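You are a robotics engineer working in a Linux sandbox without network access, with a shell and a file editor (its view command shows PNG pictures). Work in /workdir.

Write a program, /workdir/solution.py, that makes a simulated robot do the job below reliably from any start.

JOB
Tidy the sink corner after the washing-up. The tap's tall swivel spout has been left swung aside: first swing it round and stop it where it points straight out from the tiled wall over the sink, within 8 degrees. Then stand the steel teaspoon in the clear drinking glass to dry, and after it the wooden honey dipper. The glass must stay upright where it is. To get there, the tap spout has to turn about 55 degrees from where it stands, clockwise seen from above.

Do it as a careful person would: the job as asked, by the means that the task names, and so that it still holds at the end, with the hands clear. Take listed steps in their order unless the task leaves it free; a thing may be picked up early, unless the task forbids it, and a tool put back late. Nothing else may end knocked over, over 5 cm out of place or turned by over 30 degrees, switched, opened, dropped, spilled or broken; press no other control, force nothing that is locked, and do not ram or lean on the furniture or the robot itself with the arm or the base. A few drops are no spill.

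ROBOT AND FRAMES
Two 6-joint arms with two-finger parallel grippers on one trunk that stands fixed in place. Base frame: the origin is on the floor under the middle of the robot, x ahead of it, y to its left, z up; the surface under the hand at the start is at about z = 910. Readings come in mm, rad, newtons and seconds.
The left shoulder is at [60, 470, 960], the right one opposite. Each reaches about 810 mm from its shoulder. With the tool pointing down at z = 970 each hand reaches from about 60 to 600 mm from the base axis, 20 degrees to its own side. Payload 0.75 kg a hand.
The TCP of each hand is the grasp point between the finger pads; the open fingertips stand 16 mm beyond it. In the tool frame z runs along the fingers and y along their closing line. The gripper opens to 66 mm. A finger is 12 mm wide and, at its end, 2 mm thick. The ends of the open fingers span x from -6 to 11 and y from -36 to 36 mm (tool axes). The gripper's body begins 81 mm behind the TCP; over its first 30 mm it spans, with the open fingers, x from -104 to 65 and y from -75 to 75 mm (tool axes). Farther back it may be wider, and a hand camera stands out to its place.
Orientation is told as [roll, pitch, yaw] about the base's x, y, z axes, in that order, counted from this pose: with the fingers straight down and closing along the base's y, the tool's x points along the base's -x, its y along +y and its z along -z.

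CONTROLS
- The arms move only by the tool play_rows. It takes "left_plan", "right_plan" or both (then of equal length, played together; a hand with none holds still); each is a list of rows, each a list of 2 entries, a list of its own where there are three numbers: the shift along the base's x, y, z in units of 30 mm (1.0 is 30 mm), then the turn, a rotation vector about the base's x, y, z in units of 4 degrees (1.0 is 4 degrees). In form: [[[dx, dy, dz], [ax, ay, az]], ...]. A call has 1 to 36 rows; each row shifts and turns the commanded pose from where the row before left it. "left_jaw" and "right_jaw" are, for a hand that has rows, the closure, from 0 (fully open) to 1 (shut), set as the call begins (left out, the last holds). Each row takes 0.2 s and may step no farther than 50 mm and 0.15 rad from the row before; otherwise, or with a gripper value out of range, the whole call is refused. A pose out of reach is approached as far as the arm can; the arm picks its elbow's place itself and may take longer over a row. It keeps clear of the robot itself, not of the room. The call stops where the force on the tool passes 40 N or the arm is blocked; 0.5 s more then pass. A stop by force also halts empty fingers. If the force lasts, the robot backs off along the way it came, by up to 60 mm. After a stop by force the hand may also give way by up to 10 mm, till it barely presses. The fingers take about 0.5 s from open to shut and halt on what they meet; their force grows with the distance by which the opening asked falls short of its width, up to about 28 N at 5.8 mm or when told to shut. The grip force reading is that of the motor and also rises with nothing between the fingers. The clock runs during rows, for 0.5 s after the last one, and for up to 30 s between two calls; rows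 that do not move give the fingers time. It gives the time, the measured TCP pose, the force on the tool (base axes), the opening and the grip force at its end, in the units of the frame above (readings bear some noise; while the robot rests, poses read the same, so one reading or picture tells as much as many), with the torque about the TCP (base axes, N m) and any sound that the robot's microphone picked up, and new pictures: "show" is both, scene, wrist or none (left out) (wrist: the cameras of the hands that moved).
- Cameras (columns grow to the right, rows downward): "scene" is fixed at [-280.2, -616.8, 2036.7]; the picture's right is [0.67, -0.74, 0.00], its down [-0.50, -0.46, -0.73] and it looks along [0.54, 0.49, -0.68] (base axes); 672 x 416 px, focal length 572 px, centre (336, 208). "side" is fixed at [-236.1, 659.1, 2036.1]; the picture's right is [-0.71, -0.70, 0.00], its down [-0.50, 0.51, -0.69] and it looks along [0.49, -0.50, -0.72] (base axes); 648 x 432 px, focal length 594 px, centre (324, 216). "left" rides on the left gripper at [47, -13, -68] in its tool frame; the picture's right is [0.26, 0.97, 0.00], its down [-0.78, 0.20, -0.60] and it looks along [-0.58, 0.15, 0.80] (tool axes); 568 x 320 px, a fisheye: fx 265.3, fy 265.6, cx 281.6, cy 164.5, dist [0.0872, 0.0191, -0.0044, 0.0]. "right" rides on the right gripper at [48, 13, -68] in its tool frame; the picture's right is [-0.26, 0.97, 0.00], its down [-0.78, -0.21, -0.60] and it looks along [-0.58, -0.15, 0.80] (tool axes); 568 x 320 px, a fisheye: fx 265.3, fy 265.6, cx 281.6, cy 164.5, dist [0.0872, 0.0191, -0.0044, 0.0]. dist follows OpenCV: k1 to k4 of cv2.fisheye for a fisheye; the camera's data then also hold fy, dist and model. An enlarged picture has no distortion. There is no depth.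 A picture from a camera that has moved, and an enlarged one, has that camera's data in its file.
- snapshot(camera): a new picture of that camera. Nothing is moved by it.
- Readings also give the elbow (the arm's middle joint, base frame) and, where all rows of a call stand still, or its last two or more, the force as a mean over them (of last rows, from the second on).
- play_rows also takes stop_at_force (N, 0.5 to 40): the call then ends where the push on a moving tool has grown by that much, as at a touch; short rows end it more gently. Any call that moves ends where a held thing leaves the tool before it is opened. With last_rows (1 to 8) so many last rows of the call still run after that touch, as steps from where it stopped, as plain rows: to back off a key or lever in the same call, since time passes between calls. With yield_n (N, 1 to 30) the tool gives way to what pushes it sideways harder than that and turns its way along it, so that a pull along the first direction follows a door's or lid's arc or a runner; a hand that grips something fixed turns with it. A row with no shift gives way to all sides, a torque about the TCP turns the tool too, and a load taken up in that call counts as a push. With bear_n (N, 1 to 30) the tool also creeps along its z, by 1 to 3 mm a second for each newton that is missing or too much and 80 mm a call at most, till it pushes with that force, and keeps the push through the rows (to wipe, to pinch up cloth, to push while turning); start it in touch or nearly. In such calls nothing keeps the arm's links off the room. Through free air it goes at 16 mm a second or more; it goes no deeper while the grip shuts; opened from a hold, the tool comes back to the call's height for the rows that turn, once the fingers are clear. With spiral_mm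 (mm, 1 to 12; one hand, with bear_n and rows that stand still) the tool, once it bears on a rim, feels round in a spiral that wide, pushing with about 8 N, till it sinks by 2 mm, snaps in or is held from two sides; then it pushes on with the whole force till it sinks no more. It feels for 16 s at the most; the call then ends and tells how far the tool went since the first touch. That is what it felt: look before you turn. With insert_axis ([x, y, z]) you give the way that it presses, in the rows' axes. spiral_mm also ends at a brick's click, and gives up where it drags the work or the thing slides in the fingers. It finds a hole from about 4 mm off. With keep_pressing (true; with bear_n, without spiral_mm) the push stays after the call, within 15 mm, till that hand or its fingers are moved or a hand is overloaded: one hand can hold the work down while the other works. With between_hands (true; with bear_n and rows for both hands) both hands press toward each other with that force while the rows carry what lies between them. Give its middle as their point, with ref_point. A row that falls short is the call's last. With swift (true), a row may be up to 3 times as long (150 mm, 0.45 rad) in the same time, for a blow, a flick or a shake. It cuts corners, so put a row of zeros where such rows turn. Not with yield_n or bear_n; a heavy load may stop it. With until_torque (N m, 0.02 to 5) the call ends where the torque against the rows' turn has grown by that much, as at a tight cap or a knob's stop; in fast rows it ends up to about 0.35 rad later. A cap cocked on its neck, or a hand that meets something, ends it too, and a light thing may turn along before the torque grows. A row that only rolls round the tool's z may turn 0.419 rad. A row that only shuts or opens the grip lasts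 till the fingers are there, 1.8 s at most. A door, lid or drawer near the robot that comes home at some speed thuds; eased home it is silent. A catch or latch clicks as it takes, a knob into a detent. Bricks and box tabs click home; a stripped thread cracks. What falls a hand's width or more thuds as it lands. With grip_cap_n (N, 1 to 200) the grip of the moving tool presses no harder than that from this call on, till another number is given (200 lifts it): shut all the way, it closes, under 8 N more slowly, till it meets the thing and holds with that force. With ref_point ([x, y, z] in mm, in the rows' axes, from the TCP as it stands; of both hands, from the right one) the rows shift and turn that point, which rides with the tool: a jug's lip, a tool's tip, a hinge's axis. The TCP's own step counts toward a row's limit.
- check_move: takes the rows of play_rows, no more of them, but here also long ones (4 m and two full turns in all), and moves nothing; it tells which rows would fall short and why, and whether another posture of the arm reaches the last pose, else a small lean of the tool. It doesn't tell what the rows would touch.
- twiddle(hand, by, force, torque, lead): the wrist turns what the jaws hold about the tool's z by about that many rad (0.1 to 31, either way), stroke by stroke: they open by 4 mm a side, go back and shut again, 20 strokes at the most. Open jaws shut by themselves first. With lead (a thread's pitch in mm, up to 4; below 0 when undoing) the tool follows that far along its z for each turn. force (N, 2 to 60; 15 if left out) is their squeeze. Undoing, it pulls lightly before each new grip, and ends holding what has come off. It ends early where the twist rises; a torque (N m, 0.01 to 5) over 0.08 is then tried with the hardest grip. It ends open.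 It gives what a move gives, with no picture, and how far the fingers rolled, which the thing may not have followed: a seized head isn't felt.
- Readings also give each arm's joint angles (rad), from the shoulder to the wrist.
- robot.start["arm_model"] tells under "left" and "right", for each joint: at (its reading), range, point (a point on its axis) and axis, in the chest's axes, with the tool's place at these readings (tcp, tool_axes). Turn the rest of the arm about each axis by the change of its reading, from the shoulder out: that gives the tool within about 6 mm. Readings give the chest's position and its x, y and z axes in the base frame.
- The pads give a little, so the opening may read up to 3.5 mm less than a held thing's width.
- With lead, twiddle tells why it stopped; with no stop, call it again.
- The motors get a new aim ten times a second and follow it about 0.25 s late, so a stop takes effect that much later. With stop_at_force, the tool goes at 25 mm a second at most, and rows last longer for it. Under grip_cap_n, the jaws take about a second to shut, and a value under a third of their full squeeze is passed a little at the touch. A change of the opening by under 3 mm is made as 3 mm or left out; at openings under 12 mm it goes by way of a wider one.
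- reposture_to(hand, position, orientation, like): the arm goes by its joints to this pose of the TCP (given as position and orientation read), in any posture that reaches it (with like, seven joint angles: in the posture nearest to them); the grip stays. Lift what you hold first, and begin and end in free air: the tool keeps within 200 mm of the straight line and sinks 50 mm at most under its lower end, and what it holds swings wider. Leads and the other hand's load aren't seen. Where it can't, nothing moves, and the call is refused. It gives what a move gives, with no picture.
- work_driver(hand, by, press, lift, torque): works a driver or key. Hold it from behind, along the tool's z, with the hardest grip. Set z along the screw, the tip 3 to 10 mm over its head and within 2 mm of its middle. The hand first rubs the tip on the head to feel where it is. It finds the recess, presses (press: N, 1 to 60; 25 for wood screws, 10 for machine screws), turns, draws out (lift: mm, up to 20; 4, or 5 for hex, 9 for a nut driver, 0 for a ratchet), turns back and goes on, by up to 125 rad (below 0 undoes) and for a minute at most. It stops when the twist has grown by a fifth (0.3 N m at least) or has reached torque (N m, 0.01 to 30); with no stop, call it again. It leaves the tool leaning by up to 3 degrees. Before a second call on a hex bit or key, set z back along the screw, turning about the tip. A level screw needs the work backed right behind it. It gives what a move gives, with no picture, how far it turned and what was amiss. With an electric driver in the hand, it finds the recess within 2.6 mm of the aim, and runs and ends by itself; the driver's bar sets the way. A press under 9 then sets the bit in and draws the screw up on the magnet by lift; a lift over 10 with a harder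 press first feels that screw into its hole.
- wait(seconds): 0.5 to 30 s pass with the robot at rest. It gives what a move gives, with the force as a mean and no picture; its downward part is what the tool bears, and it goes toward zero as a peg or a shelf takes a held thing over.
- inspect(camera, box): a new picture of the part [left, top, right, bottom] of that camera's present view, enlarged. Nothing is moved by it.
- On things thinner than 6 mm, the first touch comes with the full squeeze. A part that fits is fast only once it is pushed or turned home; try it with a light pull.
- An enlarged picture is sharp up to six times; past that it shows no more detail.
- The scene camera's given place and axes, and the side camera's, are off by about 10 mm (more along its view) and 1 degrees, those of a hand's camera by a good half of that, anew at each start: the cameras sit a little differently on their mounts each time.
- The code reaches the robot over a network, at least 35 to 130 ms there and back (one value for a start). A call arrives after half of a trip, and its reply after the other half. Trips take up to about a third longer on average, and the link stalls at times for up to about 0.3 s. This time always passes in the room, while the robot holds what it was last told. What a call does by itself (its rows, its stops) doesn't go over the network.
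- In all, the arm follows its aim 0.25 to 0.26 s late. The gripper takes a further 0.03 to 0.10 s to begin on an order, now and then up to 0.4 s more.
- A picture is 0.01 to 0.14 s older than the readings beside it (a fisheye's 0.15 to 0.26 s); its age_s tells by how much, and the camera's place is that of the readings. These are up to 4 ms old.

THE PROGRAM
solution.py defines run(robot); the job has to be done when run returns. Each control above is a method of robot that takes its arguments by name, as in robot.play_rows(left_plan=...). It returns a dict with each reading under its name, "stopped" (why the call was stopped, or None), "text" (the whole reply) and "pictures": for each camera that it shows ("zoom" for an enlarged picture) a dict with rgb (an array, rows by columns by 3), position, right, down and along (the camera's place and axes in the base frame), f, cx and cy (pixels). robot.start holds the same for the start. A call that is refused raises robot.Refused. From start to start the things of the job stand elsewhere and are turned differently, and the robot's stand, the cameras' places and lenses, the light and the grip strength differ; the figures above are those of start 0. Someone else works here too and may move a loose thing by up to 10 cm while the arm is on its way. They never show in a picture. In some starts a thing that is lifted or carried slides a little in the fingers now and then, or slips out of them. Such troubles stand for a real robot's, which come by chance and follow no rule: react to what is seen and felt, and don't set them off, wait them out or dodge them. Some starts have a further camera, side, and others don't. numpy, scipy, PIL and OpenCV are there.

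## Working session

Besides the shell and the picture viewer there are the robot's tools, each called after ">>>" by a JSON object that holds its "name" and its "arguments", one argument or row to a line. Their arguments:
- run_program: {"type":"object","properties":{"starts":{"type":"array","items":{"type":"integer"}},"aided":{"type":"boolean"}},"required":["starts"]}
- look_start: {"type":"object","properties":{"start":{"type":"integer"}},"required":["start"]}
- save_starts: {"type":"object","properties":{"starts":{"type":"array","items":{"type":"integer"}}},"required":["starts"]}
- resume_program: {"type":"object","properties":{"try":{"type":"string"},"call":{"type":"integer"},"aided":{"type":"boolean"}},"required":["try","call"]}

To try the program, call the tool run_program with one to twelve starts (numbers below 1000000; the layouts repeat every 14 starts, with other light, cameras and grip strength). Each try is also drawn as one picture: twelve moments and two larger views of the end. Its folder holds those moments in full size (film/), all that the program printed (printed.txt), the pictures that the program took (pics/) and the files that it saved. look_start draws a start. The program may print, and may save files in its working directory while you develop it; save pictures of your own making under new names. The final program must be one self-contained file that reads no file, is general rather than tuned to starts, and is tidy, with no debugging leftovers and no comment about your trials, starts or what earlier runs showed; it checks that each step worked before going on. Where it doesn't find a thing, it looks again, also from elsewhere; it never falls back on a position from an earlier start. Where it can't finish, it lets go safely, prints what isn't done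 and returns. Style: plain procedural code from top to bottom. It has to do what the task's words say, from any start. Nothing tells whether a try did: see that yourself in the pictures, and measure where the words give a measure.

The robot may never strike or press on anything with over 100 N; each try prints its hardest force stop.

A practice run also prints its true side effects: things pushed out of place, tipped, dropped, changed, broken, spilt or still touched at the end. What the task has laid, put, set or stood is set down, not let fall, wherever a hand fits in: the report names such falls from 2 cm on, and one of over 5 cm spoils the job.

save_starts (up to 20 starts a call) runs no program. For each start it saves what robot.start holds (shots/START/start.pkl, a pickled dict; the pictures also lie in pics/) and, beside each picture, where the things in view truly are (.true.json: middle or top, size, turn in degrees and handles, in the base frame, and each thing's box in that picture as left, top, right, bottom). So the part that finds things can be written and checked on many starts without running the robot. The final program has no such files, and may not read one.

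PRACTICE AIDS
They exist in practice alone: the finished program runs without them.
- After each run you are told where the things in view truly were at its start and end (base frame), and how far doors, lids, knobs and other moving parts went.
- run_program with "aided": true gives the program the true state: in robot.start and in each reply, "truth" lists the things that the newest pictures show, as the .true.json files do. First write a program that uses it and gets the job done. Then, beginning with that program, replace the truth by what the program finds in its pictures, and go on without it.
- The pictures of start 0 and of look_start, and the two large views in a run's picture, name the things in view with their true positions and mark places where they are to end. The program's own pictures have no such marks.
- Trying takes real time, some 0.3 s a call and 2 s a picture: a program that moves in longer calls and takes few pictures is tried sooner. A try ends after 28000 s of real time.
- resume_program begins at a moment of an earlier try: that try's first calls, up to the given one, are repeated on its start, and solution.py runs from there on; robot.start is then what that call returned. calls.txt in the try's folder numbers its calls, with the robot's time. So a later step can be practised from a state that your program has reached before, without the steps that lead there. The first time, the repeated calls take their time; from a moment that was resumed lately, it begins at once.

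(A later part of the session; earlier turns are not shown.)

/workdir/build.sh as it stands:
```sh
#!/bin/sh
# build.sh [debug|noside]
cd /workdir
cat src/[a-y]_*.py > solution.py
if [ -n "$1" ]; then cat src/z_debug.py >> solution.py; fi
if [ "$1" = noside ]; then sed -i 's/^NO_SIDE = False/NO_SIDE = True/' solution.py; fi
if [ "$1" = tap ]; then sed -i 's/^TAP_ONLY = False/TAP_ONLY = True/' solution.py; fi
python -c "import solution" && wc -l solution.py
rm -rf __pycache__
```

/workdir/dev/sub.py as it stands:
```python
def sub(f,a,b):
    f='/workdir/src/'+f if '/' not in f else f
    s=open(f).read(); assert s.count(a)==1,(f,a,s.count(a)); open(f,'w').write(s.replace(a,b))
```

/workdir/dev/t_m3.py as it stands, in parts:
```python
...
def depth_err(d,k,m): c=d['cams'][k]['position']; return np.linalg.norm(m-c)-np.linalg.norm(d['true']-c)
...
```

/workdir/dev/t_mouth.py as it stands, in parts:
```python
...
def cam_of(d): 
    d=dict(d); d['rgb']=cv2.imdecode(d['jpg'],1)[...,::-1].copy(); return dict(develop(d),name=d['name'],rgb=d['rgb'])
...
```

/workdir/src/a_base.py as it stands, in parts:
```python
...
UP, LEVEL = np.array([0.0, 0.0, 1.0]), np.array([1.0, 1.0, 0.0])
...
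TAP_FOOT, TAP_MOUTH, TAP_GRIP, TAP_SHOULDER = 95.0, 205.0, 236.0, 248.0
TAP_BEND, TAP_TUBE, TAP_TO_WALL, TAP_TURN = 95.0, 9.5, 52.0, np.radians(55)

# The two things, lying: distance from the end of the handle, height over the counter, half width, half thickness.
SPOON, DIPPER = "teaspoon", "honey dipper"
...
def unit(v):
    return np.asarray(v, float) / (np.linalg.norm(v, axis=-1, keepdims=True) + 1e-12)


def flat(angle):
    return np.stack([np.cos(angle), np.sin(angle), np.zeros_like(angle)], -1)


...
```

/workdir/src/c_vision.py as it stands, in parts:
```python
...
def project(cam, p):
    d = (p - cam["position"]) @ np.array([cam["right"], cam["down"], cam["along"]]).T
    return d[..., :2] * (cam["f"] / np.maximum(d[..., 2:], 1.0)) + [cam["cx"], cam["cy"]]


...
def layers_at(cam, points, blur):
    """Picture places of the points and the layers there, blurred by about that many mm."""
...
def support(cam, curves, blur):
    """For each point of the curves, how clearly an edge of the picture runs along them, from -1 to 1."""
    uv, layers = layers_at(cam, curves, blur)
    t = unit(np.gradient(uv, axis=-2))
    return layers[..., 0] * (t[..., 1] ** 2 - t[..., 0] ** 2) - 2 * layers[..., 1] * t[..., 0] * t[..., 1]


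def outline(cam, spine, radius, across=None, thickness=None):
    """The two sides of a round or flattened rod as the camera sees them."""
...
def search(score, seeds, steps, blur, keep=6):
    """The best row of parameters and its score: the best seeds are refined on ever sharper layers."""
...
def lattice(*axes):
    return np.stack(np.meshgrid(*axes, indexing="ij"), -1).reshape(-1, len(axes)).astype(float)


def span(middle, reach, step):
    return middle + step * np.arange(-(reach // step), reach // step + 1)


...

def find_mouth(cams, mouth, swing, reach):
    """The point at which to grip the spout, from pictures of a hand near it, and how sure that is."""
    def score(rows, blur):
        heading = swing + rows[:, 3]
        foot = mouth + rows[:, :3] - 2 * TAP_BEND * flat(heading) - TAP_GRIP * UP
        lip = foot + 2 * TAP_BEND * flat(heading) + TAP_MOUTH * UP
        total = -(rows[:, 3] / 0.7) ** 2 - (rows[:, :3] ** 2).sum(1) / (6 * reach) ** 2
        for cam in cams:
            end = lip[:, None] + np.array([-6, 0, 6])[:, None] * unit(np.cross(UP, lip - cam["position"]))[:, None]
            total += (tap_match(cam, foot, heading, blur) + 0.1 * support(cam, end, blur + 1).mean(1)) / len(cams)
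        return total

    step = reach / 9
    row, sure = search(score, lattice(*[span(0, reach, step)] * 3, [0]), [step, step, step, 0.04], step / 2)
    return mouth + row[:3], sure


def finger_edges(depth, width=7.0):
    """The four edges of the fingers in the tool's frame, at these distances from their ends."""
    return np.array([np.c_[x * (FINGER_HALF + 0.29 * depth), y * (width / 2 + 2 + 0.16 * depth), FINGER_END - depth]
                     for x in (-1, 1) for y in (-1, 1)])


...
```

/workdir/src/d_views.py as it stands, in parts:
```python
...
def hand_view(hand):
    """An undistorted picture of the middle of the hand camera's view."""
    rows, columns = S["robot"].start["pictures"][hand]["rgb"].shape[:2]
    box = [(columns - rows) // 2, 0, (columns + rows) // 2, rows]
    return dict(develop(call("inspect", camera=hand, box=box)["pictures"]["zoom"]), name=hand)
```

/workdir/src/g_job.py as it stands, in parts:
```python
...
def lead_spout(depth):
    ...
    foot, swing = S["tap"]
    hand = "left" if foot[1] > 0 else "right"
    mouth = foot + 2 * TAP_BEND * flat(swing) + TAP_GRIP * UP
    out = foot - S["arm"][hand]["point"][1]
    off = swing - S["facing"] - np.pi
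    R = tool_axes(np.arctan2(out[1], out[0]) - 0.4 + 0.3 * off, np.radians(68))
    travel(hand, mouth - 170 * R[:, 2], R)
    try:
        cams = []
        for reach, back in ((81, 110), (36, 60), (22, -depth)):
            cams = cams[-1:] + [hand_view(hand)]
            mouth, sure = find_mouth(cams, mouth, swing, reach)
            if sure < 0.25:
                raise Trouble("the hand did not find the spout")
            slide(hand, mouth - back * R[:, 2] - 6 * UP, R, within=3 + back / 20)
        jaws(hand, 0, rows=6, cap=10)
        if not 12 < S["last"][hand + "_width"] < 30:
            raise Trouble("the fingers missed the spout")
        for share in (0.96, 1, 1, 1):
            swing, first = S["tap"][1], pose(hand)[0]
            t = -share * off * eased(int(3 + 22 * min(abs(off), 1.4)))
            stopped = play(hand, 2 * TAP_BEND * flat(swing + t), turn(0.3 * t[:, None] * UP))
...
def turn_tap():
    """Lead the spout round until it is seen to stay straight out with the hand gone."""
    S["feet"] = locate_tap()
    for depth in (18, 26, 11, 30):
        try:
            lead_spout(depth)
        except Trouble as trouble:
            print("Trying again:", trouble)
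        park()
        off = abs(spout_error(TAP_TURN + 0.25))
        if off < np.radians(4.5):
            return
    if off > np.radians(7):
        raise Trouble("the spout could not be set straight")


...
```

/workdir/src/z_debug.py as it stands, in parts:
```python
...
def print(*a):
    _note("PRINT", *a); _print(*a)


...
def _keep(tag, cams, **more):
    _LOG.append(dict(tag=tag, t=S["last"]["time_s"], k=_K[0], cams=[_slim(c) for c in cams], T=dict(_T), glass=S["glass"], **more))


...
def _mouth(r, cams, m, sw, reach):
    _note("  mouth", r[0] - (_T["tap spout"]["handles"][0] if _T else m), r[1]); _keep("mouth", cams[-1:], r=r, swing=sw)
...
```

```bash
cd /workdir && cat src/d_views.py src/f_move.py && cat src/z_debug.py && cat dev/t_mouth.py
```

```text
# ---------------------------------------------------------------- Taking pictures

def call(name, **args):
    reply = getattr(S["robot"], name)(**args)
    if "left_position" in reply:
        S["last"] = reply
    return reply


def lens(cam):
    optics = np.array([[cam["f"], 0, cam["cx"]], [0, cam["f"], cam["cy"]], [0, 0, 1]])
    return optics @ [cam["right"], cam["down"], cam["along"]]


def fixed_view(camera, low, high, zoom):
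    """What a fixed camera shows of a box in the room, pieced together from enlarged pictures, or None."""
    whole = S["robot"].start["pictures"][camera]
    size = np.array(whole["rgb"].shape[1::-1])
    view = dict(whole, position=whole["position"] + S["drift"][camera], rgb=None)
    uv = project(view, lattice(*zip(low, high)))
    first, last = np.clip([uv.min(0), uv.max(0)], 0, size).astype(int)
    if (last - first).min() < 12:
        return None
    view.update(f=zoom * whole["f"], cx=zoom * (whole["cx"] - first[0]), cy=zoom * (whole["cy"] - first[1]))
    counts = np.ceil((last - first) * zoom / size - 0.2).astype(int)
    tile = (last - first) / np.maximum(counts, 1)
    corners = first + tile * lattice(*map(range, counts)) if counts.max() > 1 else []
    extent = [int(v) for v in zoom * (last - first - 1)]
    for a, b in [(first, last)] + [(corner, corner + tile + 1) for corner in corners]:
        part = call("inspect", camera=camera, box=[int(v) for v in (*a, *np.minimum(b, size))])["pictures"]["zoom"]
        piece = cv2.warpPerspective(part["rgb"].astype(np.float32), lens(view) @ np.linalg.inv(lens(part)),
                                    extent, flags=cv2.INTER_NEAREST, borderValue=[255] * 3)
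        good = piece.max(2) < 250
        if view["rgb"] is None:
            view["rgb"] = piece
        elif good.any():
            view["rgb"][good] = piece[good] * np.median((view["rgb"][good] + 1) / (piece[good] + 1), 0)
    return dict(develop(view), name=camera)


def fixed_views(low, high, zoom):
    views = [fixed_view(camera, low, high, zoom) for camera in S["drift"]]
    return [view for view in views if view is not None]


def hand_view(hand):
    """An undistorted picture of the middle of the hand camera's view."""
    rows, columns = S["robot"].start["pictures"][hand]["rgb"].shape[:2]
    box = [(columns - rows) // 2, 0, (columns + rows) // 2, rows]
    return dict(develop(call("inspect", camera=hand, box=box)["pictures"]["zoom"]), name=hand)


# ---------------------------------------------------------------- Moving

def holds(hand):
    return 0.8 < S["last"][hand + "_width"] < 12


def play(hand, p, R):
    """Play the steps between the given poses; returns why the arm stopped, if it did."""
    shifts = np.diff(p, axis=0) / 30
    turns = Rot.from_matrix(R[1:] @ R[:-1].transpose(0, 2, 1)).as_rotvec() / np.radians(4)
    held = holds(hand)
    stopped = call("play_rows", **{hand + "_plan": np.stack([shifts, turns], 1).tolist()})["stopped"]
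    if held and not holds(hand):
        raise Slipped("the %s hand lost what it held" % hand)
    return stopped


def eased(n):
    t = np.linspace(0, 1, n + 1)
    return 0.5 * t + 0.25 * (1 - np.cos(np.pi * t))


def shift(hand, by, spin=np.zeros(3), step=15.0):
    t = eased(int(np.clip(np.ceil(max(np.linalg.norm(by) / step, np.linalg.norm(spin) / 0.07)), 1, 36)))[:, None]
    return play(hand, t * by, turn(t * spin))


def slide(hand, p, R, within=3.0, tries=3, step=15.0):
    """Go straight to a pose, and make up for what the soft joints leave over."""
    stops = 0
    for _ in range(tries):
        here, axes = pose(hand)
        spin = Rot.from_matrix(R @ axes.T).as_rotvec()
        if np.linalg.norm(p - here) < within and np.linalg.norm(spin) < 0.035:
            break
        stopped = shift(hand, p - here, spin, step)
        stops += bool(stopped)
        if stops > 1:
            raise Trouble("the %s arm was stopped: %s" % (hand, stopped))


def jaws(hand, width, rows=3, cap=200):
    order = {hand + "_plan": [[[0, 0, 0], [0, 0, 0]]] * rows, hand + "_jaw": float(1 - width / 66), "grip_cap_n": cap}
    for _ in range(2):
        if not call("play_rows", **order)["stopped"]:
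            break


def exposure(hand, ways, load):
    """For each way, how long it has the load near the counter's edge or the sink, where it could not be picked up."""
    q = ways[:, :-1] + np.linspace(0, 1, 7)[:, None, None, None] * np.diff(ways, axis=1)
    p, R = forward(hand, q.reshape(-1, 6))[:2]
    middle = (p + R @ load_points(load, 90) - S["tap"][0]).reshape(*q.shape[:-1], 3)
    inside = np.minimum(middle @ flat(S["facing"]) + COUNTER_DEPTH - TAP_TO_WALL,
                        np.abs(middle @ flat(S["facing"] + np.pi / 2)) - SINK_HALF_WIDTH)
    risk = (np.maximum(90 + 0.3 * middle[..., 2] - inside, 0) / 50) ** 2
    rows = np.maximum(np.linalg.norm(np.diff(middle, axis=0), axis=-1) / 22, np.abs(np.diff(q, axis=0)).max(-1) / 0.14)
    return 0.05 * (rows * (risk[1:] + risk[:-1])).sum((0, 2))


def route(hand, goal, load):
    """Joint angles to pass on the way to the goal, as directly as the room allows and with a load over the counter."""
    ends = np.array([joints(hand), goal])
    room = dict(width=S["last"][hand + "_width"], load=load, skip=(load["name"],) if load else ())
    end_gaps = clearance(hand, ends, **room)
    p, R = forward(hand, ends)[:2]
    vias = []
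    for k in (0, 1):
        inward = unit((S["arm"][hand]["point"][1] - p[k]) * LEVEL)
        by = np.array([(50, 20), (100, 50), (0, 80), (150, 110), (60, 170), (200, 200)]) @ [UP, inward]
        if load:
            by = np.r_[by, lattice([0, 60, 120], [-70, 0, 70], [0, 50, 110])]
        axes = np.tile(R[k], (len(by), 1, 1))
        q, cost = posture(hand, within_reach(hand, p[k] + by, axes), axes)
        vias.append([ends[k], *q[np.isfinite(cost) & (np.abs(q - ends[k]).max(1) < 1.3)]])
    ways = np.array([[ends[0], a, b, goal] for a in vias[0] for b in vias[1]])
    legs = np.abs(np.diff(ways[..., :3], axis=1)).sum(2)
    ways = ways[np.argsort((legs + 0.1 * (legs > 0)).sum(1) + (exposure(hand, ways, load) if load else 0))]
    margins = []
    for way in ways:
        q = np.concatenate([np.linspace(a, b, 25) for a, b in zip(way, way[1:])])
        need = np.minimum((end_gaps - 2 + 0.15 * cdist(forward(hand, q)[0], p)).min(1), 32)
        margins.append((clearance(hand, q, **room) - need).min())
        if margins[-1] >= 0:
            break
    if max(margins) < -15:
        raise Trouble("no clear way for the %s arm" % hand)
    way = ways[np.argmax(margins)]
    return way[np.r_[True, np.diff(way, axis=0).any(1)]]


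def travel(hand, p, R, load=None):
    """Go to a pose by the joints, clear of the room."""
    goal, stops = inverse(hand, p, R)[0][0], 0
    for _ in range(5):
        way = route(hand, goal, load)
        q = way[:1]
        for a, b in zip(way, way[1:]):
            tcp, axes = forward(hand, np.linspace(a, b, 21))[:2]
            longest = np.linalg.norm(np.diff(tcp, axis=0), axis=1).max() / (22 if load else 34)
            widest = Rot.from_matrix(axes[1:] @ axes[:-1].transpose(0, 2, 1)).magnitude().max() / 0.1
            n = int(np.ceil(max(20 * longest, 20 * widest, np.abs(b - a).max() / 0.14, 1)))
            q = np.r_[q, a + eased(n)[1:, None] * (b - a)]
        stopped = play(hand, *forward(hand, q[:37])[:2])
        stops += bool(stopped)
        if stops > 1:
            raise Trouble("the %s arm was stopped: %s" % (hand, stopped))
        if np.linalg.norm(pose(hand)[0] - p) < 40 and np.abs(joints(hand) - goal).max() < 0.4:
            return slide(hand, p, R, within=6, tries=1)
    raise Trouble("the %s arm did not get where it was sent" % hand)


def rise(hand, by):
    p, R = pose(hand)
    slide(hand, within_reach(hand, p + by * UP, R)[0], R, within=10, tries=2, step=12)


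def sink(hand, goal, step, give=np.inf):
    """Go down to the goal in short steps, keeping to the line over it; returns whether the hand was held up.

    Friction stalls the joints too, so a stall counts only under load. So does a grip whose width gives that much.
    """
    heights, stops, width = [pose(hand)[0][2]], 0, S["last"][hand + "_width"]
    while heights[-1] > goal[2] + 1.5:
        if shift(hand, np.clip((goal - pose(hand)[0]) * [0.6, 0.6, 1], [-2, -2, -step], 2)):
            heights, stops = [], stops + 1
        heights.append(pose(hand)[0][2])
        under_way = len(heights) > 3 and (heights[0] - heights[-1] > 4 or len(heights) > 9)
        rests = under_way and heights[-3] - heights[-1] < 0.4 * step and S["last"][hand + "_force"][2] > BEARING
        if rests or stops > 2 or abs(S["last"][hand + "_width"] - width) > give:
            return True
    return False


def touch_down(hand, p):
    """Rest the fingertips lightly on the counter, which they are expected to meet with the TCP at p."""
    if not sink(hand, p - 25 * UP, 3) or pose(hand)[0][2] > p[2] + 16:
        raise Trouble("the fingers did not find the counter")
    shift(hand, 4 * UP)


def park(back=0.0):
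    """Take both hands to where they began, or that much nearer to the robot; the lower one goes first."""
    for hand in sorted(OTHER, key=lambda hand: pose(hand)[0][2]):
        p, R = S["home"][hand]
        p = p - [back, 0, 0]
        if np.linalg.norm(pose(hand)[0] - p) > 25:
            travel(hand, p, R)
        if S["last"][hand + "_width"] < 60:
            jaws(hand, 66)


# ---------------------------------------------------------------- debugging only
import resource as _rs, pickle as _pk, traceback as _tb, time as _time
np.set_printoptions(precision=1, suppress=True, linewidth=220)
_N, _T, _LOG, _K = [], {}, [], [0]
NO_SIDE = False
TAP_ONLY = False


def _note(*a):
    _N.append("%5.0f #%d " % (S["last"]["time_s"], _K[0]) + " ".join(("%.2f" % x if isinstance(x, (float, np.floating)) else str(x)) for x in a))


_print = print
def print(*a):
    _note("PRINT", *a); _print(*a)


def _slim(cam):
    return {k: v for k, v in cam.items() if k not in ("layers", "colour")}


_develop = develop
def develop(picture):
    jpg = cv2.imencode(".jpg", np.clip(picture["rgb"], 0, 255).astype(np.uint8)[..., ::-1], [cv2.IMWRITE_JPEG_QUALITY, 93])[1]
    return dict(_develop(picture), jpg=jpg)


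def _keep(tag, cams, **more):
    _LOG.append(dict(tag=tag, t=S["last"]["time_s"], k=_K[0], cams=[_slim(c) for c in cams], T=dict(_T), glass=S["glass"], **more))


_call = call
def call(name, **args):
    r = _call(name, **args); _K[0] += 1
    for t in r.get("truth") or []:
        _T[t["name"]] = t
    if r.get("stopped"):
        _note("STOPPED", r["stopped"], [(h, r[h + "_force"], inverse(h, *pose(h))[1].round()) for h in OTHER if h + "_plan" in args])
    return r


def _wrap(name, after):
    f = globals()[name]
    def g(*a, **k):
        r = f(*a, **k)
        try:
            after(r, *a, **k)
        except Exception:
            _note("debug error", name, _tb.format_exc()[-300:])
        return r
    globals()[name] = g


def _true_point(n):
    if n not in _T: return np.zeros(3), 0
    h = np.radians(_T[n]["yaw"]); return np.array(_T[n]["centre"]) + (STUB[n] - 70) * flat(h), h
def _tv(n):
    if n not in _T or "tumbler" not in _T: return ""
    return "true %s tilt %s yaw %s z %s glass %s" % (np.array(_T[n]["centre"]) - _T["tumbler"]["centre"] + [0, 0, 46], _T[n].get("tilt"), _T[n].get("yaw"), _T[n].get("foot_top_z"), _T["tumbler"]["centre"][:2])
def _lying(r, cam, n, xs, ys, hs, close=None):
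    p, h = _true_point(n)
    _note("  lying", n[:3], cam["name"], "close" if close else "", "err", (r["point"] - p)[:2], "%.0f" % np.degrees(wrap(r["heading"] - h)), "sure", r["sure"])
    _keep("lying", [cam], r={k: v for k, v in r.items() if k != "cam"}, close=close)
_wrap("find_lying", _lying)
_wrap("find_glass", lambda r, cam, *a: _note("  glass", cam["name"], (r[0] - _T.get("tumbler", {"centre": 0})["centre"])[:2], r[1]))
_wrap("find_tap", lambda r, cam, *a: (_note("  tap", cam["name"], r[0], np.degrees(r[1]), r[2]), _keep("tap", [cam], r=r)))
def _mouth(r, cams, m, sw, reach):
    _note("  mouth", r[0] - (_T["tap spout"]["handles"][0] if _T else m), r[1]); _keep("mouth", cams[-1:], r=r, swing=sw)
_wrap("find_mouth", _mouth)
_wrap("lead_spout", lambda r, depth: _note("led", np.degrees(S["tap"][1] - S["facing"]) - 180, "facing", np.degrees(S["facing"])))
_wrap("find_swing", lambda r, cam, foot, swing, reach: (_note("  swing", cam["name"], np.degrees(r[0]) - 180, r[1], "led", np.degrees(swing) - 180), _keep("swing", [cam], foot=foot, swing=swing, reach=reach, facing=S["facing"])))
_wrap("spout_error", lambda r, reach: _note("SPOUT", np.degrees(r), "true", _T.get("tap spout", {}).get("now")))
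_wrap("plan_pick", lambda r, th: _note("PLAN", th["name"], r["hand"], "cost", r["cost"], "tilt", np.degrees(r["load"]["tilt"]), "side", np.sign(r["load"]["along"][0]), "stub", r["load"]["stub"], "roll", r["roll"], "lay", r["lay"]))
_wrap("touch_down", lambda r, hand, e: _note("  touch", pose(hand)[0] - e, S["last"][hand + "_force"]))
_wrap("jaws", lambda r, hand, w, **k: w == 0 and _note("  shut", S["last"][hand + "_width"], S["last"][hand + "_grip_force"]))
_wrap("aligned", lambda r, cam, *a: (_AL.append("%s %.2f" % (cam["name"], r[1])), r[1] <= 0.48 and _keep("unaligned", [cam], r=r[1:])))
_AL = []
def _held(r, cams, load, p, R, width, reach):
    tip = p + r[0] + R @ load_points(r[1], LENGTH) - S["glass"]; mid = p + r[0] + R @ load_points(r[1], 70) - S["glass"]
    _note("  held", width, _AL, "sure", np.round(r[2] * 100), "d", r[0], "stub", r[1]["stub"], "turn %.0f" % np.degrees(np.arccos(min(1, r[1]["along"] @ load["along"]))), "tip", tip, "mid", mid, _tv(load["name"])); _AL.clear()
    _keep("held", cams, r=r, load=load, p=p, R=R, reach=reach, width=width)
_wrap("find_held", _held)
def _stood(r, cams, earlier, n, g):
    d = r[0][0] - r[0][-1]
    _note("STOOD", _AL, np.round(r[1] * 100), "hd %.0f" % np.degrees(np.arctan2(-d[1], -d[0])), "mid", r[0][6], _tv(n)); _AL.clear()
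    _keep("stood", cams, r=r, name=n, earlier={k: _slim(v) for k, v in earlier.items()})
_wrap("find_stood", _stood)
_wrap("lay_down", lambda r, hand, load, p, R: _note("LAID"))
_wrap("sink", lambda r, hand, goal, step, **k: step != 3 and _note("  sink", step, "blocked" if r else "", pose(hand)[0] - goal, S["last"][hand + "_force"]))
_wrap("slide", lambda r, hand, p, R, **k: k.get("tries", 0) > 4 and _note("  fine", pose(hand)[0] - p))
_sink, _shift, _STEPS = sink, shift, []
def shift(hand, *a, **k):
    r = _shift(hand, *a, **k)
    _STEPS.append(dict(p=pose(hand)[0], f=S["last"][hand + "_force"], m=S["last"][hand + "_moment"], q=joints(hand), w=S["last"][hand + "_width"], by=a[0], stopped=r))
    return r
def sink(hand, goal, step, **k):
    _STEPS[:] = [dict(p=pose(hand)[0], f=S["last"][hand + "_force"], m=S["last"][hand + "_moment"], q=joints(hand), w=S["last"][hand + "_width"], by=np.zeros(3), stopped=None)]
    r = _sink(hand, goal, step, **k)
    _keep("sink", [], hand=hand, goal=goal, step=step, r=r, steps=list(_STEPS))
    return r
_lower_in = lower_in
def lower_in(hand, held):
    st = held["stand"]; h = st["hanging"]
    _note("SPOT", st["spot"], "lean %.0f@%.0f" % (np.degrees(np.arccos(-h[2])), np.degrees(np.arctan2(-h[1], -h[0]))), "err %.0f" % np.degrees(np.linalg.norm(lean_error(hand, held))), "pitch %.0f" % np.degrees(-np.arcsin(pose(hand)[1][2, 2])), "short", placing(held["load"], st["R"][None], st["spot"])[1], "room", best_spots(held["load"]["name"], h[None], np.zeros(3))[1], "cost", st["cost"])
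    return _lower_in(hand, held)
if TAP_ONLY:
    def put_in_glass(name): pass
    _jaws = jaws
    def jaws(hand, width, rows=3, cap=200):
        if cap == 10:
            _keep("before", [hand_view(hand)], p=pose(hand)[0], R=pose(hand)[1])
        _jaws(hand, width, rows=rows, cap=cap)
        if cap == 10:
            _keep("after", [hand_view(hand)], p=pose(hand)[0], R=pose(hand)[1], w=S["last"][hand + "_width"], f=S["last"][hand + "_force"])
    _slide = slide
    def slide(hand, p, R, **k):
        _slide(hand, p, R, **k)
        _note("  slid", (pose(hand)[0] - p) @ R, S["last"][hand + "_force"])
_setup = setup
def setup(robot):
    _setup(robot)
    for t in robot.start.get("truth") or []:
        _T[t["name"]] = t
    if NO_SIDE: S["drift"].pop("side", None)
_run = run
def run(robot):
    t0 = _time.time()
    try:
        _run(robot)
    except Exception:
        _note("CRASH", _tb.format_exc()); raise
    finally:
        _note("END real %.0f cpu %.0f rss %d" % (_time.time() - t0, _time.process_time(), _rs.getrusage(0).ru_maxrss // 1024), _tv(SPOON), "|", _tv(DIPPER))
        open("notes.txt", "w").write("\n".join(_N) + "\n"); _pk.dump(_LOG, open("log.pkl", "wb"))
exec(open('/workdir/dev/lib.py').read())
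def L(run): return pickle.load(open(f'/workdir/runs/{run}/log.pkl','rb'))
def cam_of(d): 
    d=dict(d); d['rgb']=cv2.imdecode(d['jpg'],1)[...,::-1].copy(); return dict(develop(d),name=d['name'],rgb=d['rgb'])
if __name__=='__main__':
    ims=[]
    for l in [l for l in L(sys.argv[1]) if l['tag']=='mouth'][:6]:
        c=cam_of(l['cams'][0]); m=l['r'][0]; sw=l['swing']
        ims.append(draw(c,c['rgb'],outline(c,tap_spine(m-2*TAP_BEND*flat(sw)-TAP_GRIP*UP,sw),TAP_TUBE),r=2))
    tools.mont(ims,'pics/m.png',3,1)
```

```bash
cd /workdir && nproc && for a in "" "nl=16" "nl=16 noz=12" "nl=16 pri=4" "nl=16 halo=0.5"; do python dev/t_m5.py $a & done; wait
```

```text
2
[] mean [-6.6  -4.2  -0.63] sd [16.61 12.43 11.53] 2-1 sd 9.4 1-0 14.6 sure [0.73 0.75 0.75] [0.61 0.63 0.53] 0.6s
['nl=16', 'pri=4'] mean [-16.88 -13.46  -8.38] sd [8.51 7.19 8.01] 2-1 sd 4.5 1-0 8.5 sure [0.73 0.77 0.75] [0.64 0.67 0.45] 0.6s
['nl=16', 'noz=12'] mean [-13.52 -11.63  -6.82] sd [9.91 8.41 7.92] 2-1 sd 5.9 1-0 8.9 sure [0.72 0.74 0.73] [0.6  0.62 0.47] 0.6s
['nl=16'] mean [-17.04 -14.05  -8.96] sd [10.43  9.31  9.49] 2-1 sd 7.8 1-0 10.8 sure [0.75 0.77 0.75] [0.64 0.65 0.48] 0.6s
['nl=16', 'halo=0.5'] mean [-18.36 -14.55  -8.54] sd [ 8.89  9.44 10.21] 2-1 sd 8.3 1-0 9.1 sure [0.8  0.82 0.79] [0.68 0.67 0.55] 0.6s
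```

```bash
cd /workdir && run(){ python dev/t_m5.py $1 & python dev/t_m5.py $2 & wait; }; export OMP_NUM_THREADS=1; run "nl=17 noz=12.3 tube=10.2" "nl=17 noz=12.8 tube=10.2"; run "nl=16 noz=12.5 tube=10.2" "nl=17 noz=12.8 tube=10.8"; run "nl=16 noz=13 tube=10" "nl=17 noz=12.8 tube=10.2 pri=4"; run "nl=17 noz=12.8 tube=10.2 wn=0.45 wl=0.3" "nl=17 noz=12.8 tube=10.2 wn=0.3 wl=0.4"; run "nl=17 noz=12.8 tube=10.2 top=100" "nl=17 noz=12.8 tube=10.2 top=50"
```

```text
['nl=17', 'noz=12.8', 'tube=10.2'] mean [-0.48 -1.42  1.07] sd [14.54 12.33  8.51] 2-1 sd 9.2 1-0 10.1 sure [0.72 0.74 0.72] [0.58 0.56 0.46] 0.2s
['nl=17', 'noz=12.3', 'tube=10.2'] mean [-3.29 -2.63 -0.45] sd [11.61  9.19  8.82] 2-1 sd 5.0 1-0 9.4 sure [0.75 0.76 0.75] [0.62 0.68 0.51] 0.2s
['nl=17', 'noz=12.8', 'tube=10.8'] mean [1.38 0.   2.15] sd [14.18 11.88  9.57] 2-1 sd 7.4 1-0 7.6 sure [0.74 0.75 0.71] [0.59 0.57 0.51] 0.2s
['nl=16', 'noz=12.5', 'tube=10.2'] mean [ -9.13 -10.93  -3.57] sd [15.07 18.1  13.41] 2-1 sd 11.0 1-0 12.9 sure [0.71 0.7  0.67] [0.61 0.46 0.49] 0.2s
['nl=17', 'noz=12.8', 'tube=10.2', 'pri=4'] mean [ 0.36 -0.2   1.04] sd [9.93 9.47 7.98] 2-1 sd 5.1 1-0 8.2 sure [0.71 0.73 0.73] [0.57 0.63 0.47] 0.2s
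['nl=16', 'noz=13', 'tube=10'] mean [-7.2  -9.39 -1.79] sd [14.35 12.77 11.49] 2-1 sd 10.8 1-0 14.1 sure [0.65 0.67 0.66] [0.48 0.56 0.49] 0.2s
['nl=17', 'noz=12.8', 'tube=10.2', 'wn=0.45', 'wl=0.3'] mean [-5.27 -6.61 -5.07] sd [27.37 21.04 18.18] 2-1 sd 10.0 1-0 15.7 sure [0.71 0.73 0.72] [0.54 0.47 0.43] 0.2s
['nl=17', 'noz=12.8', 'tube=10.2', 'wn=0.3', 'wl=0.4'] mean [-4.11 -3.54 -2.12] sd [20.97 15.35 14.61] 2-1 sd 9.2 1-0 12.3 sure [0.69 0.71 0.69] [0.58 0.36 0.3 ] 0.2s
['nl=17', 'noz=12.8', 'tube=10.2', 'top=100'] mean [-3.53 -2.46 -1.08] sd [14.83 12.82  9.75] 2-1 sd 7.0 1-0 7.8 sure [0.69 0.71 0.69] [0.59 0.43 0.47] 0.2s
['nl=17', 'noz=12.8', 'tube=10.2', 'top=50'] mean [2.73 0.75 3.01] sd [18.75 16.91 12.39] 2-1 sd 8.4 1-0 11.7 sure [0.71 0.72 0.72] [0.53 0.61 0.52] 0.2s
```

```bash
cd /workdir && run(){ python dev/t_m5.py $1 & python dev/t_m5.py $2 & wait; }; export OMP_NUM_THREADS=1; B="nl=17 noz=12.3 tube=10.2"; run "$B pri=4" "$B pri=4 wn=0.25 wl=0.2"; run "$B pri=4 wn=0.25 wl=0.3" "$B pri=4 wn=0.2 wl=0.15"; run "$B pri=4 wn=0.25 wl=0.2 halo=0.15" "$B pri=4 wn=0.25 wl=0.2 halo=0.5"; run "$B pri=4 wn=0.25 wl=0.2 ins=0.2" "$B pri=4 wn=0.25 wl=0.2 out=2.5";  run "$B pri=8 wn=0.25 wl=0.2" "$B pri=4 wn=0.25 wl=0.2 top=90"
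```

```text
['nl=17', 'noz=12.3', 'tube=10.2', 'pri=4'] mean [-2.65 -1.36 -0.46] sd [9.22 8.66 9.1 ] 2-1 sd 4.4 1-0 8.2 sure [0.74 0.76 0.75] [0.61 0.67 0.47] 0.2s
['nl=17', 'noz=12.3', 'tube=10.2', 'pri=4', 'wn=0.25', 'wl=0.2'] mean [-4.09 -1.44  0.2 ] sd [10.71  8.36  8.63] 2-1 sd 4.6 1-0 8.7 sure [0.77 0.77 0.77] [0.63 0.59 0.6 ] 0.2s
['nl=17', 'noz=12.3', 'tube=10.2', 'pri=4', 'wn=0.2', 'wl=0.15'] mean [-4.59 -1.53  0.5 ] sd [10.92  8.7   8.16] 2-1 sd 5.1 1-0 8.8 sure [0.8  0.79 0.78] [0.65 0.7  0.66] 0.2s
['nl=17', 'noz=12.3', 'tube=10.2', 'pri=4', 'wn=0.25', 'wl=0.3'] mean [-3.16 -1.56  0.04] sd [10.88  8.56  7.97] 2-1 sd 4.1 1-0 8.5 sure [0.74 0.75 0.75] [0.62 0.61 0.52] 0.2s
['nl=17', 'noz=12.3', 'tube=10.2', 'pri=4', 'wn=0.25', 'wl=0.2', 'halo=0.5'] mean [-5.57 -2.93  0.14] sd [11.06  8.51  8.67] 2-1 sd 4.9 1-0 9.4 sure [0.83 0.82 0.82] [0.67 0.73 0.65] 0.2s
['nl=17', 'noz=12.3', 'tube=10.2', 'pri=4', 'wn=0.25', 'wl=0.2', 'halo=0.15'] mean [-0.77  0.2   0.9 ] sd [10.73  8.67  7.7 ] 2-1 sd 4.7 1-0 7.7 sure [0.73 0.74 0.73] [0.61 0.6  0.54] 0.2s
['nl=17', 'noz=12.3', 'tube=10.2', 'pri=4', 'wn=0.25', 'wl=0.2', 'out=2.5'] mean [-6.97 -2.89 -0.53] sd [9.35 8.65 7.79] 2-1 sd 5.5 1-0 6.8 sure [0.76 0.75 0.76] [0.63 0.57 0.57] 0.2s
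['nl=17', 'noz=12.3', 'tube=10.2', 'pri=4', 'wn=0.25', 'wl=0.2', 'ins=0.2'] mean [-4.05 -2.54 -0.15] sd [11.26  9.4   8.32] 2-1 sd 5.2 1-0 9.0 sure [0.75 0.74 0.73] [0.59 0.64 0.56] 0.3s
['nl=17', 'noz=12.3', 'tube=10.2', 'pri=4', 'wn=0.25', 'wl=0.2', 'top=90'] mean [-3.14 -2.91 -1.18] sd [9.11 9.47 8.  ] 2-1 sd 4.1 1-0 5.2 sure [0.77 0.78 0.75] [0.67 0.65 0.6 ] 0.2s
['nl=17', 'noz=12.3', 'tube=10.2', 'pri=8', 'wn=0.25', 'wl=0.2'] mean [-5.24 -1.6   0.03] sd [10.29  8.26  7.59] 2-1 sd 4.1 1-0 7.1 sure [0.75 0.76 0.76] [0.58 0.57 0.59] 0.2s
```

```bash
cd /workdir && export OMP_NUM_THREADS=1; python dev/t_m5.py nl=17 noz=12.3 tube=10.2 pri=4 wn=0.25 wl=0.25 halo=0.2 top=80 out=3 show=1
```

```text
['nl=17', 'noz=12.3', 'tube=10.2', 'pri=4', 'wn=0.25', 'wl=0.25', 'halo=0.2', 'top=80', 'out=3', 'show=1'] mean [-3.68 -3.71 -0.74] sd [8.51 8.44 7.98] 2-1 sd 4.0 1-0 5.9 sure [0.73 0.74 0.72] [0.6  0.64 0.51] 0.2s
-1 6 15 -1 -13 3 1 -14 -13 -0 -8 -2 -3 -8 -15 -24 1 8 1 -7 0 9 -16 -10 -3 3 -9 -7 -10 -10 -19 -3 -13 -14 -8 -9 -10 7 4 7 -2 -9 -5 4 12 -6 6 6
-4 -0 1 -4 -10 3 -1 -17 -7 -0 0 4 -1 -23 -16 -23 -4 10 4 -9 3 8 -21 -6 0 11 -8 4 -10 -9 -10 -0 -11 -14 -3 -8 -6 10 -9 4 1 -8 -3 7 -1 -4 12 -7
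-1 6 7 2 -3 5 4 -14 -8 4 -4 3 2 -17 -15 -19 -5 10 11 -6 4 2 -16 -2 2 12 -8 3 -5 -9 -4 1 -7 -10 -1 -6 -7 14 5 5 2 -6 -4 12 7 0 10 8
```

View /workdir/pics/m.png

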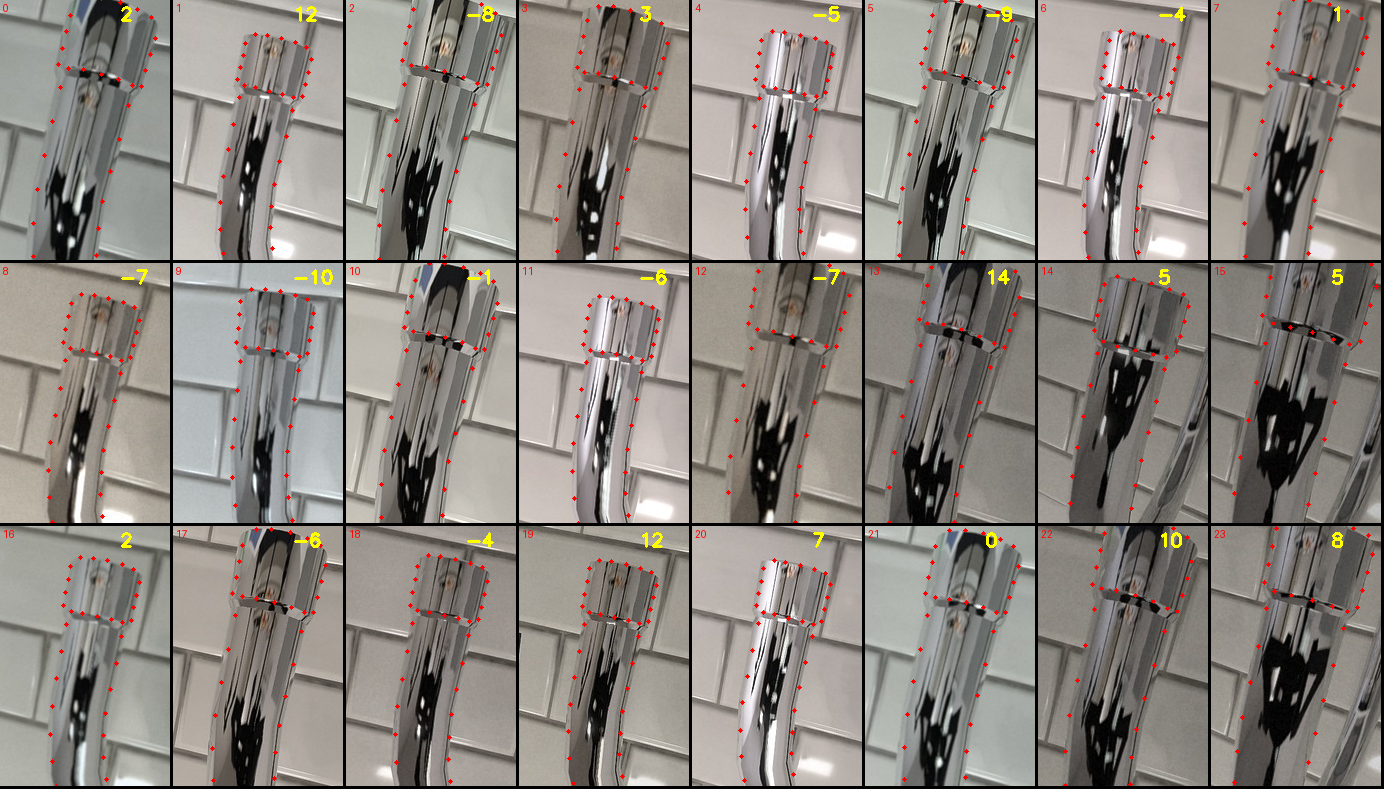

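```bash
cd /workdir && cat > /tmp/e.py <<'EOF'
exec(open('dev/sub.py').read())
s=open('src/c_vision.py').read()
a=s.index('def find_mouth('); b=s.index('def finger_edges(')
new='''def find_mouth(cam, mouth, swing, reach):
    """The point at which to grip the spout, from its nozzle in the picture of a hand near it, and how sure that is."""
    sight = mouth - (TAP_GRIP - TAP_MOUTH) * UP - cam["position"]
    ahead, side = unit(sight * LEVEL), unit(np.cross(UP, sight))
    high = np.r_[np.linspace(2, NOZZLE_LENGTH - 2, 4), np.linspace(NOZZLE_LENGTH + 4, 80, 7)][:, None]
    back = TAP_BEND - np.sqrt(TAP_BEND ** 2 - np.maximum(high + TAP_MOUTH - TAP_SHOULDER, 0) ** 2)
    radius = np.where(high[:, 0] < NOZZLE_LENGTH, NOZZLE_RADIUS, TAP_TUBE + 0.7)
    arc = np.linspace(-0.8, 0.8, 5)[:, None]

    def lip(rows):
        return cam["position"] + (sight + rows[:, :2] @ [side, UP]) * (1 + rows[:, 2:3] / np.linalg.norm(sight))

    def score(rows, blur):
        end, axis = lip(rows)[:, None], unit(UP + rows[:, 3:] * side)[:, None]
        spine = end + high * axis - back * flat(swing)
        rim = end + NOZZLE_RADIUS * (np.sin(arc) * np.cross(axis, ahead) - np.cos(arc) * ahead)
        edges = support(cam, outline(cam, spine, radius), blur).mean(1)
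        rims = support(cam, np.stack([rim, rim + NOZZLE_LENGTH * axis], 1), blur).mean((1, 2))
        beside = layers_at(cam, outline(cam, spine, radius + 3), blur)[1][..., 4].mean((1, 2))
        below = layers_at(cam, rim - 5 * axis, blur)[1][..., 4].mean(1)
        match = 0.5 * edges[:, 4:].mean(1) + 0.25 * edges[:, :4].mean(1) + 0.25 * rims - 0.14 * beside - 0.06 * below
        return match - rows[:, 3] ** 2 - (rows[:, :3] ** 2).sum(1) / (3 * reach) ** 2

    step = max(reach / 24, 1.5)
    seeds = lattice(span(0, reach, step), span(0, reach, step), span(0, reach, reach / 3), [0])
    row, sure = search(score, seeds, [step, step, reach / 4, 0.05], step / 2)
    return lip(row[None])[0] + (TAP_GRIP - TAP_MOUTH) * UP, sure


'''
open('src/c_vision.py','w').write(s[:a]+new+s[b:])
sub('a_base.py','''TAP_BEND, TAP_TUBE, TAP_TO_WALL, TAP_TURN = 95.0, 9.5, 52.0, np.radians(55)
''','''TAP_BEND, TAP_TUBE, TAP_TO_WALL, TAP_TURN = 95.0, 9.5, 52.0, np.radians(55)
NOZZLE_RADIUS, NOZZLE_LENGTH = 12.3, 17.0
''')
EOF
python /tmp/e.py; cat dev/lib.py | head -30; ./build.sh debug
cat > dev/t_m6.py <<'EOF'
exec(open('/workdir/dev/t_m3.py').read())
rng=np.random.default_rng(int(sys.argv[1])); SD=float(sys.argv[2]); E=[]; SU=[]; LAT=[]; W=[]
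for d in D:
    m=d['true']+rng.normal(0,SD,3); e=[]; su=[]; la=[]; w=[]
    for k,reach in zip(range(3),(81,36,24)):
        c=cam_of(d['cams'][k]); m,sure=find_mouth(c,m,d['swing'],reach); e.append(depth_err(d,k,m)); su.append(sure)
        la.append(np.linalg.norm(project(c,m-31*UP)-project(c,d['est'][k]-31*UP))/c['f']*np.linalg.norm(m-c['position']))
        side=unit(np.cross(UP,m-c['position']))
        w.append(find_mouth(c,m+side*(reach+25)*rng.choice([-1,1]),d['swing'],reach)[1])
    E.append(e); SU.append(su); LAT.append(la); W.append(w)
E,SU,LAT,W=map(np.array,(E,SU,LAT,W)); np.set_printoptions(precision=2)
print('depth mean',E.mean(0),'sd',E.std(0),'max',np.abs(E).max(0),'sure min',SU.min(0),'p10',np.percentile(SU,10,0)); print('lat max',LAT.max(0),'mean',LAT.mean(0)); print('wrong max',W.max(0),'p90',np.percentile(W,90,0))
EOF
export OMP_NUM_THREADS=1; python dev/t_m6.py 1 15 & python dev/t_m6.py 2 25; wait
```

```text
import sys,glob,time,pickle; sys.path[:0]=['/workdir','/workdir/dev']
import tools
for _f in sorted(glob.glob('/workdir/src/[a-y]_*.py')): exec(compile(open(_f).read(),_f,'exec'))
np.set_printoptions(precision=2,suppress=True,linewidth=200)
def draw(cam,rgb,curves,scale=1,im=None,col=(255,0,0),r=1):
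    if im is None: im=cv2.resize(rgb,None,fx=scale,fy=scale,interpolation=cv2.INTER_CUBIC)
    for u,v in ((project(cam,curves).reshape(-1,2)+.5)*scale-.5):
        if abs(u)<1e4 and abs(v)<1e4: cv2.circle(im,(int(round(u)),int(round(v))),r,col,-1)
    return im
def lying_curves(cam,th):
    a=flat(np.array([th['heading']])); sh=SHAPES[th['name']]
    sp=thing_spine(th['name'],th['point'][None]-STUB[th['name']]*a,a,UP[None])
    return outline(cam,sp,sh[:,2],np.cross(UP,a),sh[:,3])
def crop(im,uv,h):
    u,v=int(uv[0]),int(uv[1]); u=min(max(u,0),im.shape[1]); v=min(max(v,0),im.shape[0])
    return np.pad(im,((h,h),(h,h),(0,0)))[v:v+2*h,u:u+2*h].copy()
RUN6=(1,2,3,4,5,6,8,9,11,12,13)
def held_curves(cam,name,h):
    sh=SHAPES[name]; o=h['grip']-h['stub']*h['along']-np.interp(h['stub'],*sh[:,:2].T)*h['normal']
    sp=thing_spine(name,o[None],h['along'][None],h['normal'][None])
    return outline(cam,sp,sh[:,2],np.cross(h['normal'],h['along'])[None],sh[:,3]),o
def ring(g): return g+92*UP+GLASS_RADIUS*flat(np.linspace(0,6.28,30))
def fingers(h,load,R):
    depth=np.linspace(2,42,6)[:,None]
    return h['grip']-R@load['grip']+np.array([np.hstack([sx*(5.3+0.29*depth),sy*(5.5+0.16*depth),16-depth]) for sx in(-1,1) for sy in(-1,1)])@R.T
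1562 solution.py
depth mean [-4.17 -3.78 -0.75] sd [8.53 8.35 8.09] max [20.85 24.75 19.37] sure min [0.52 0.55 0.42] p10 [0.57 0.57 0.56]
lat max [36.3  41.97 39.99] mean [13.56 13.52 13.05]
wrong max [0.37 0.36 0.39] p90 [0.36 0.27 0.26]
depth mean [-5.16 -4.   -0.78] sd [10.49  8.11  8.08] max [40.05 24.12 18.75] sure min [0.46 0.46 0.4 ] p10 [0.53 0.56 0.55]
lat max [31.44 41.72 40.03] mean [13.56 13.59 13.09]
wrong max [0.39 0.37 0.38] p90 [0.37 0.28 0.26]
```

```bash
cd /workdir && cat > dev/t_m7.py <<'EOF'
exec(open('/workdir/dev/t_m3.py').read())
rng=np.random.default_rng(1)
A=[];B=[];C=[]
for d in D:
    m=d['true']+rng.normal(0,15,3)
    for k,reach in zip(range(3),(81,36,24)):
        c=cam_of(d['cams'][k]); m,sure=find_mouth(c,m,d['swing'],reach)
    s=unit(m-c['position']); side=unit(np.cross(UP,s)); F=np.array([s,side,np.cross(s,side)])
    A.append(F@(m-d['true'])); B.append(F@(d['est'][2]-d['true'])); C.append(c['position']-d['true'])
A,B=np.array(A),np.array(B)
np.set_printoptions(precision=0,linewidth=260)
for n,X in (('new',A),('old',B)):
    print(n,X.mean(0),X.std(0)); print(X.T)
print(np.array([d['h'][2]-d['true'][2] for d in D])[:5], np.mean(C,0))
EOF
python dev/t_m7.py
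```

```text
new [-1.  1. -0.] [8. 6. 5.]
[[ -1.   6.   7.   2.  -3.   5.   2. -13.  -8.   4.  -2.   3.   2. -17. -14. -19.  -6.  11.  11.  -6.   4.   1. -16.  -2.   3.  12.  -7.   2.  -8.  -9.  -4.   2.  -7.  -9.  -1.  -7.  -6.  14.   5.   7.   3.  -5.  -4.  13.   7.   1.  10.   9.]
 [ -5.  -8.   5.   8.  -0.   1.   0.  10.  12.   0.   1.  -4.  -8.  -0.   4.   8.   3.  -7.   6.  -2.   3.  -4.   0.   2.   3.  -5.   8.   3.   4.   8.   7.  13.   5.  -4.  -1.   4.   5.   3.  -9.  -7.  -9.  -3.   0.   4.   6.   3.   3.  -8.]
 [ -0.  -0.   0.   3.   3.  -1.   6.  -7.  -9.  -4. -10.  -4.  -1.   1.   3.  -2.  11.  -8.  -1.  -5.  -2.   3.   1.  10.  10.  -8.  -5.  -3.   1.  -5.  -0.  -2.  -1.  10.   8.   0.   0.  -3.  -3.  -2.   0.   7.  -4.  -3.  -1.  10.  -2.  -5.]]
old [5. 3. 4.] [16.  7. 12.]
[[ -4.  -0.   0. -10.   6.  17.  -9. -23.   4.  -5.   8.  17.  12. -26.  -1.  -9.  17.   1.  24.   8.  21.  32. -24.  29.  10.   1.  13.  14. -18.   8. -16.  17. -20. -16.   6. -18.   7.  22.  30.  36.  -4.   5.  -9.   4.  -1.  10.  22.  44.]
 [ -2.  -9.   5.   9.  -1.   3.   2.  13.  12.   2.   2.  -1.  -3.   0.  18.  28.   7.  -5.   7.  -1.   5.   3.   1.   7.   3.  -5.  12.   5.   5.  11.   7.  12.   5.   2.   0.   7.   8.   3. -16. -12.  -6.  -1.   2.   5.   4.   2.   3. -12.]
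 [  0.  -2.  -1.  -2.  18.   8.   4. -13.  -4.  -6.   3.   8.  12.  -5.  17.   8.  30.  -8.  11.   8.   8.  11.  -4.  41.  23.  -9.   7.  10.  -6.   7.  -5.   6.  -4.   8.  23.  -7.   8.   9. -21. -15.  -1.  19.  -6.  -4.  -5.  23.  10. -21.]]
[0. 0. 0. 0. 0.] [-122.   30.    0.]
```

```bash
cd /workdir && cat > /tmp/e.py <<'EOF'
exec(open('dev/sub.py').read())
sub('g_job.py','''        cams = []
        for reach, back in ((81, 110), (36, 60), (22, -depth)):
            cams = cams[-1:] + [hand_view(hand)]
            mouth, sure = find_mouth(cams, mouth, swing, reach)
            if sure < 0.25:
''','''        for reach, back in ((81, 110), (36, 60), (24, -depth)):
            mouth, sure = find_mouth(hand_view(hand), mouth, swing, reach)
            if sure < 0.35:
''')
sub('g_job.py','for depth in (18, 26, 11, 30):','for depth in (16, 23, 11, 28, 16):')
sub('z_debug.py','''def _mouth(r, cams, m, sw, reach):''','''def _mouth(r, cam, m, sw, reach):''')
sub('z_debug.py','''_keep("mouth", cams[-1:], r=r''','''_keep("mouth", [cam], r=r''')
EOF
python /tmp/e.py; ./build.sh tap; cat dev/t_grip.py; ls runs | tail -20
```

```text
1560 solution.py
__name__='x'
exec(open('/workdir/dev/t_mouth.py').read())
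ims=[]
for run in sys.argv[1:]:
    LL=L(run); last=None
    for l in LL:
        if l['tag']=='mouth': last=l
        if l['tag'] in('before','after'):
            c=cam_of(l['cams'][0]); m=last['r'][0]; sw=last['swing']
            im=draw(c,c['rgb'],outline(c,tap_spine(m-2*TAP_BEND*flat(sw)-TAP_GRIP*UP,sw),TAP_TUBE),r=3)
            im=cv2.resize(im,(320,320),interpolation=cv2.INTER_AREA)
            cv2.putText(im,run[9:]+' %s'%l.get('w',''),(5,20),0,0.6,(255,255,0),2); ims.append(im)
tools.mont(ims,'pics/m.png',4,1)
019_start48
019_start49
019_start50
020_start46
020_start48
020_start51
020_start52
020_start53
020_start55
021_start1008
021_start1009
021_start1010
021_start1011
021_start1012
021_start1013
021_start1014
022_start1011
022_start1014
022_start36
022_start51
```

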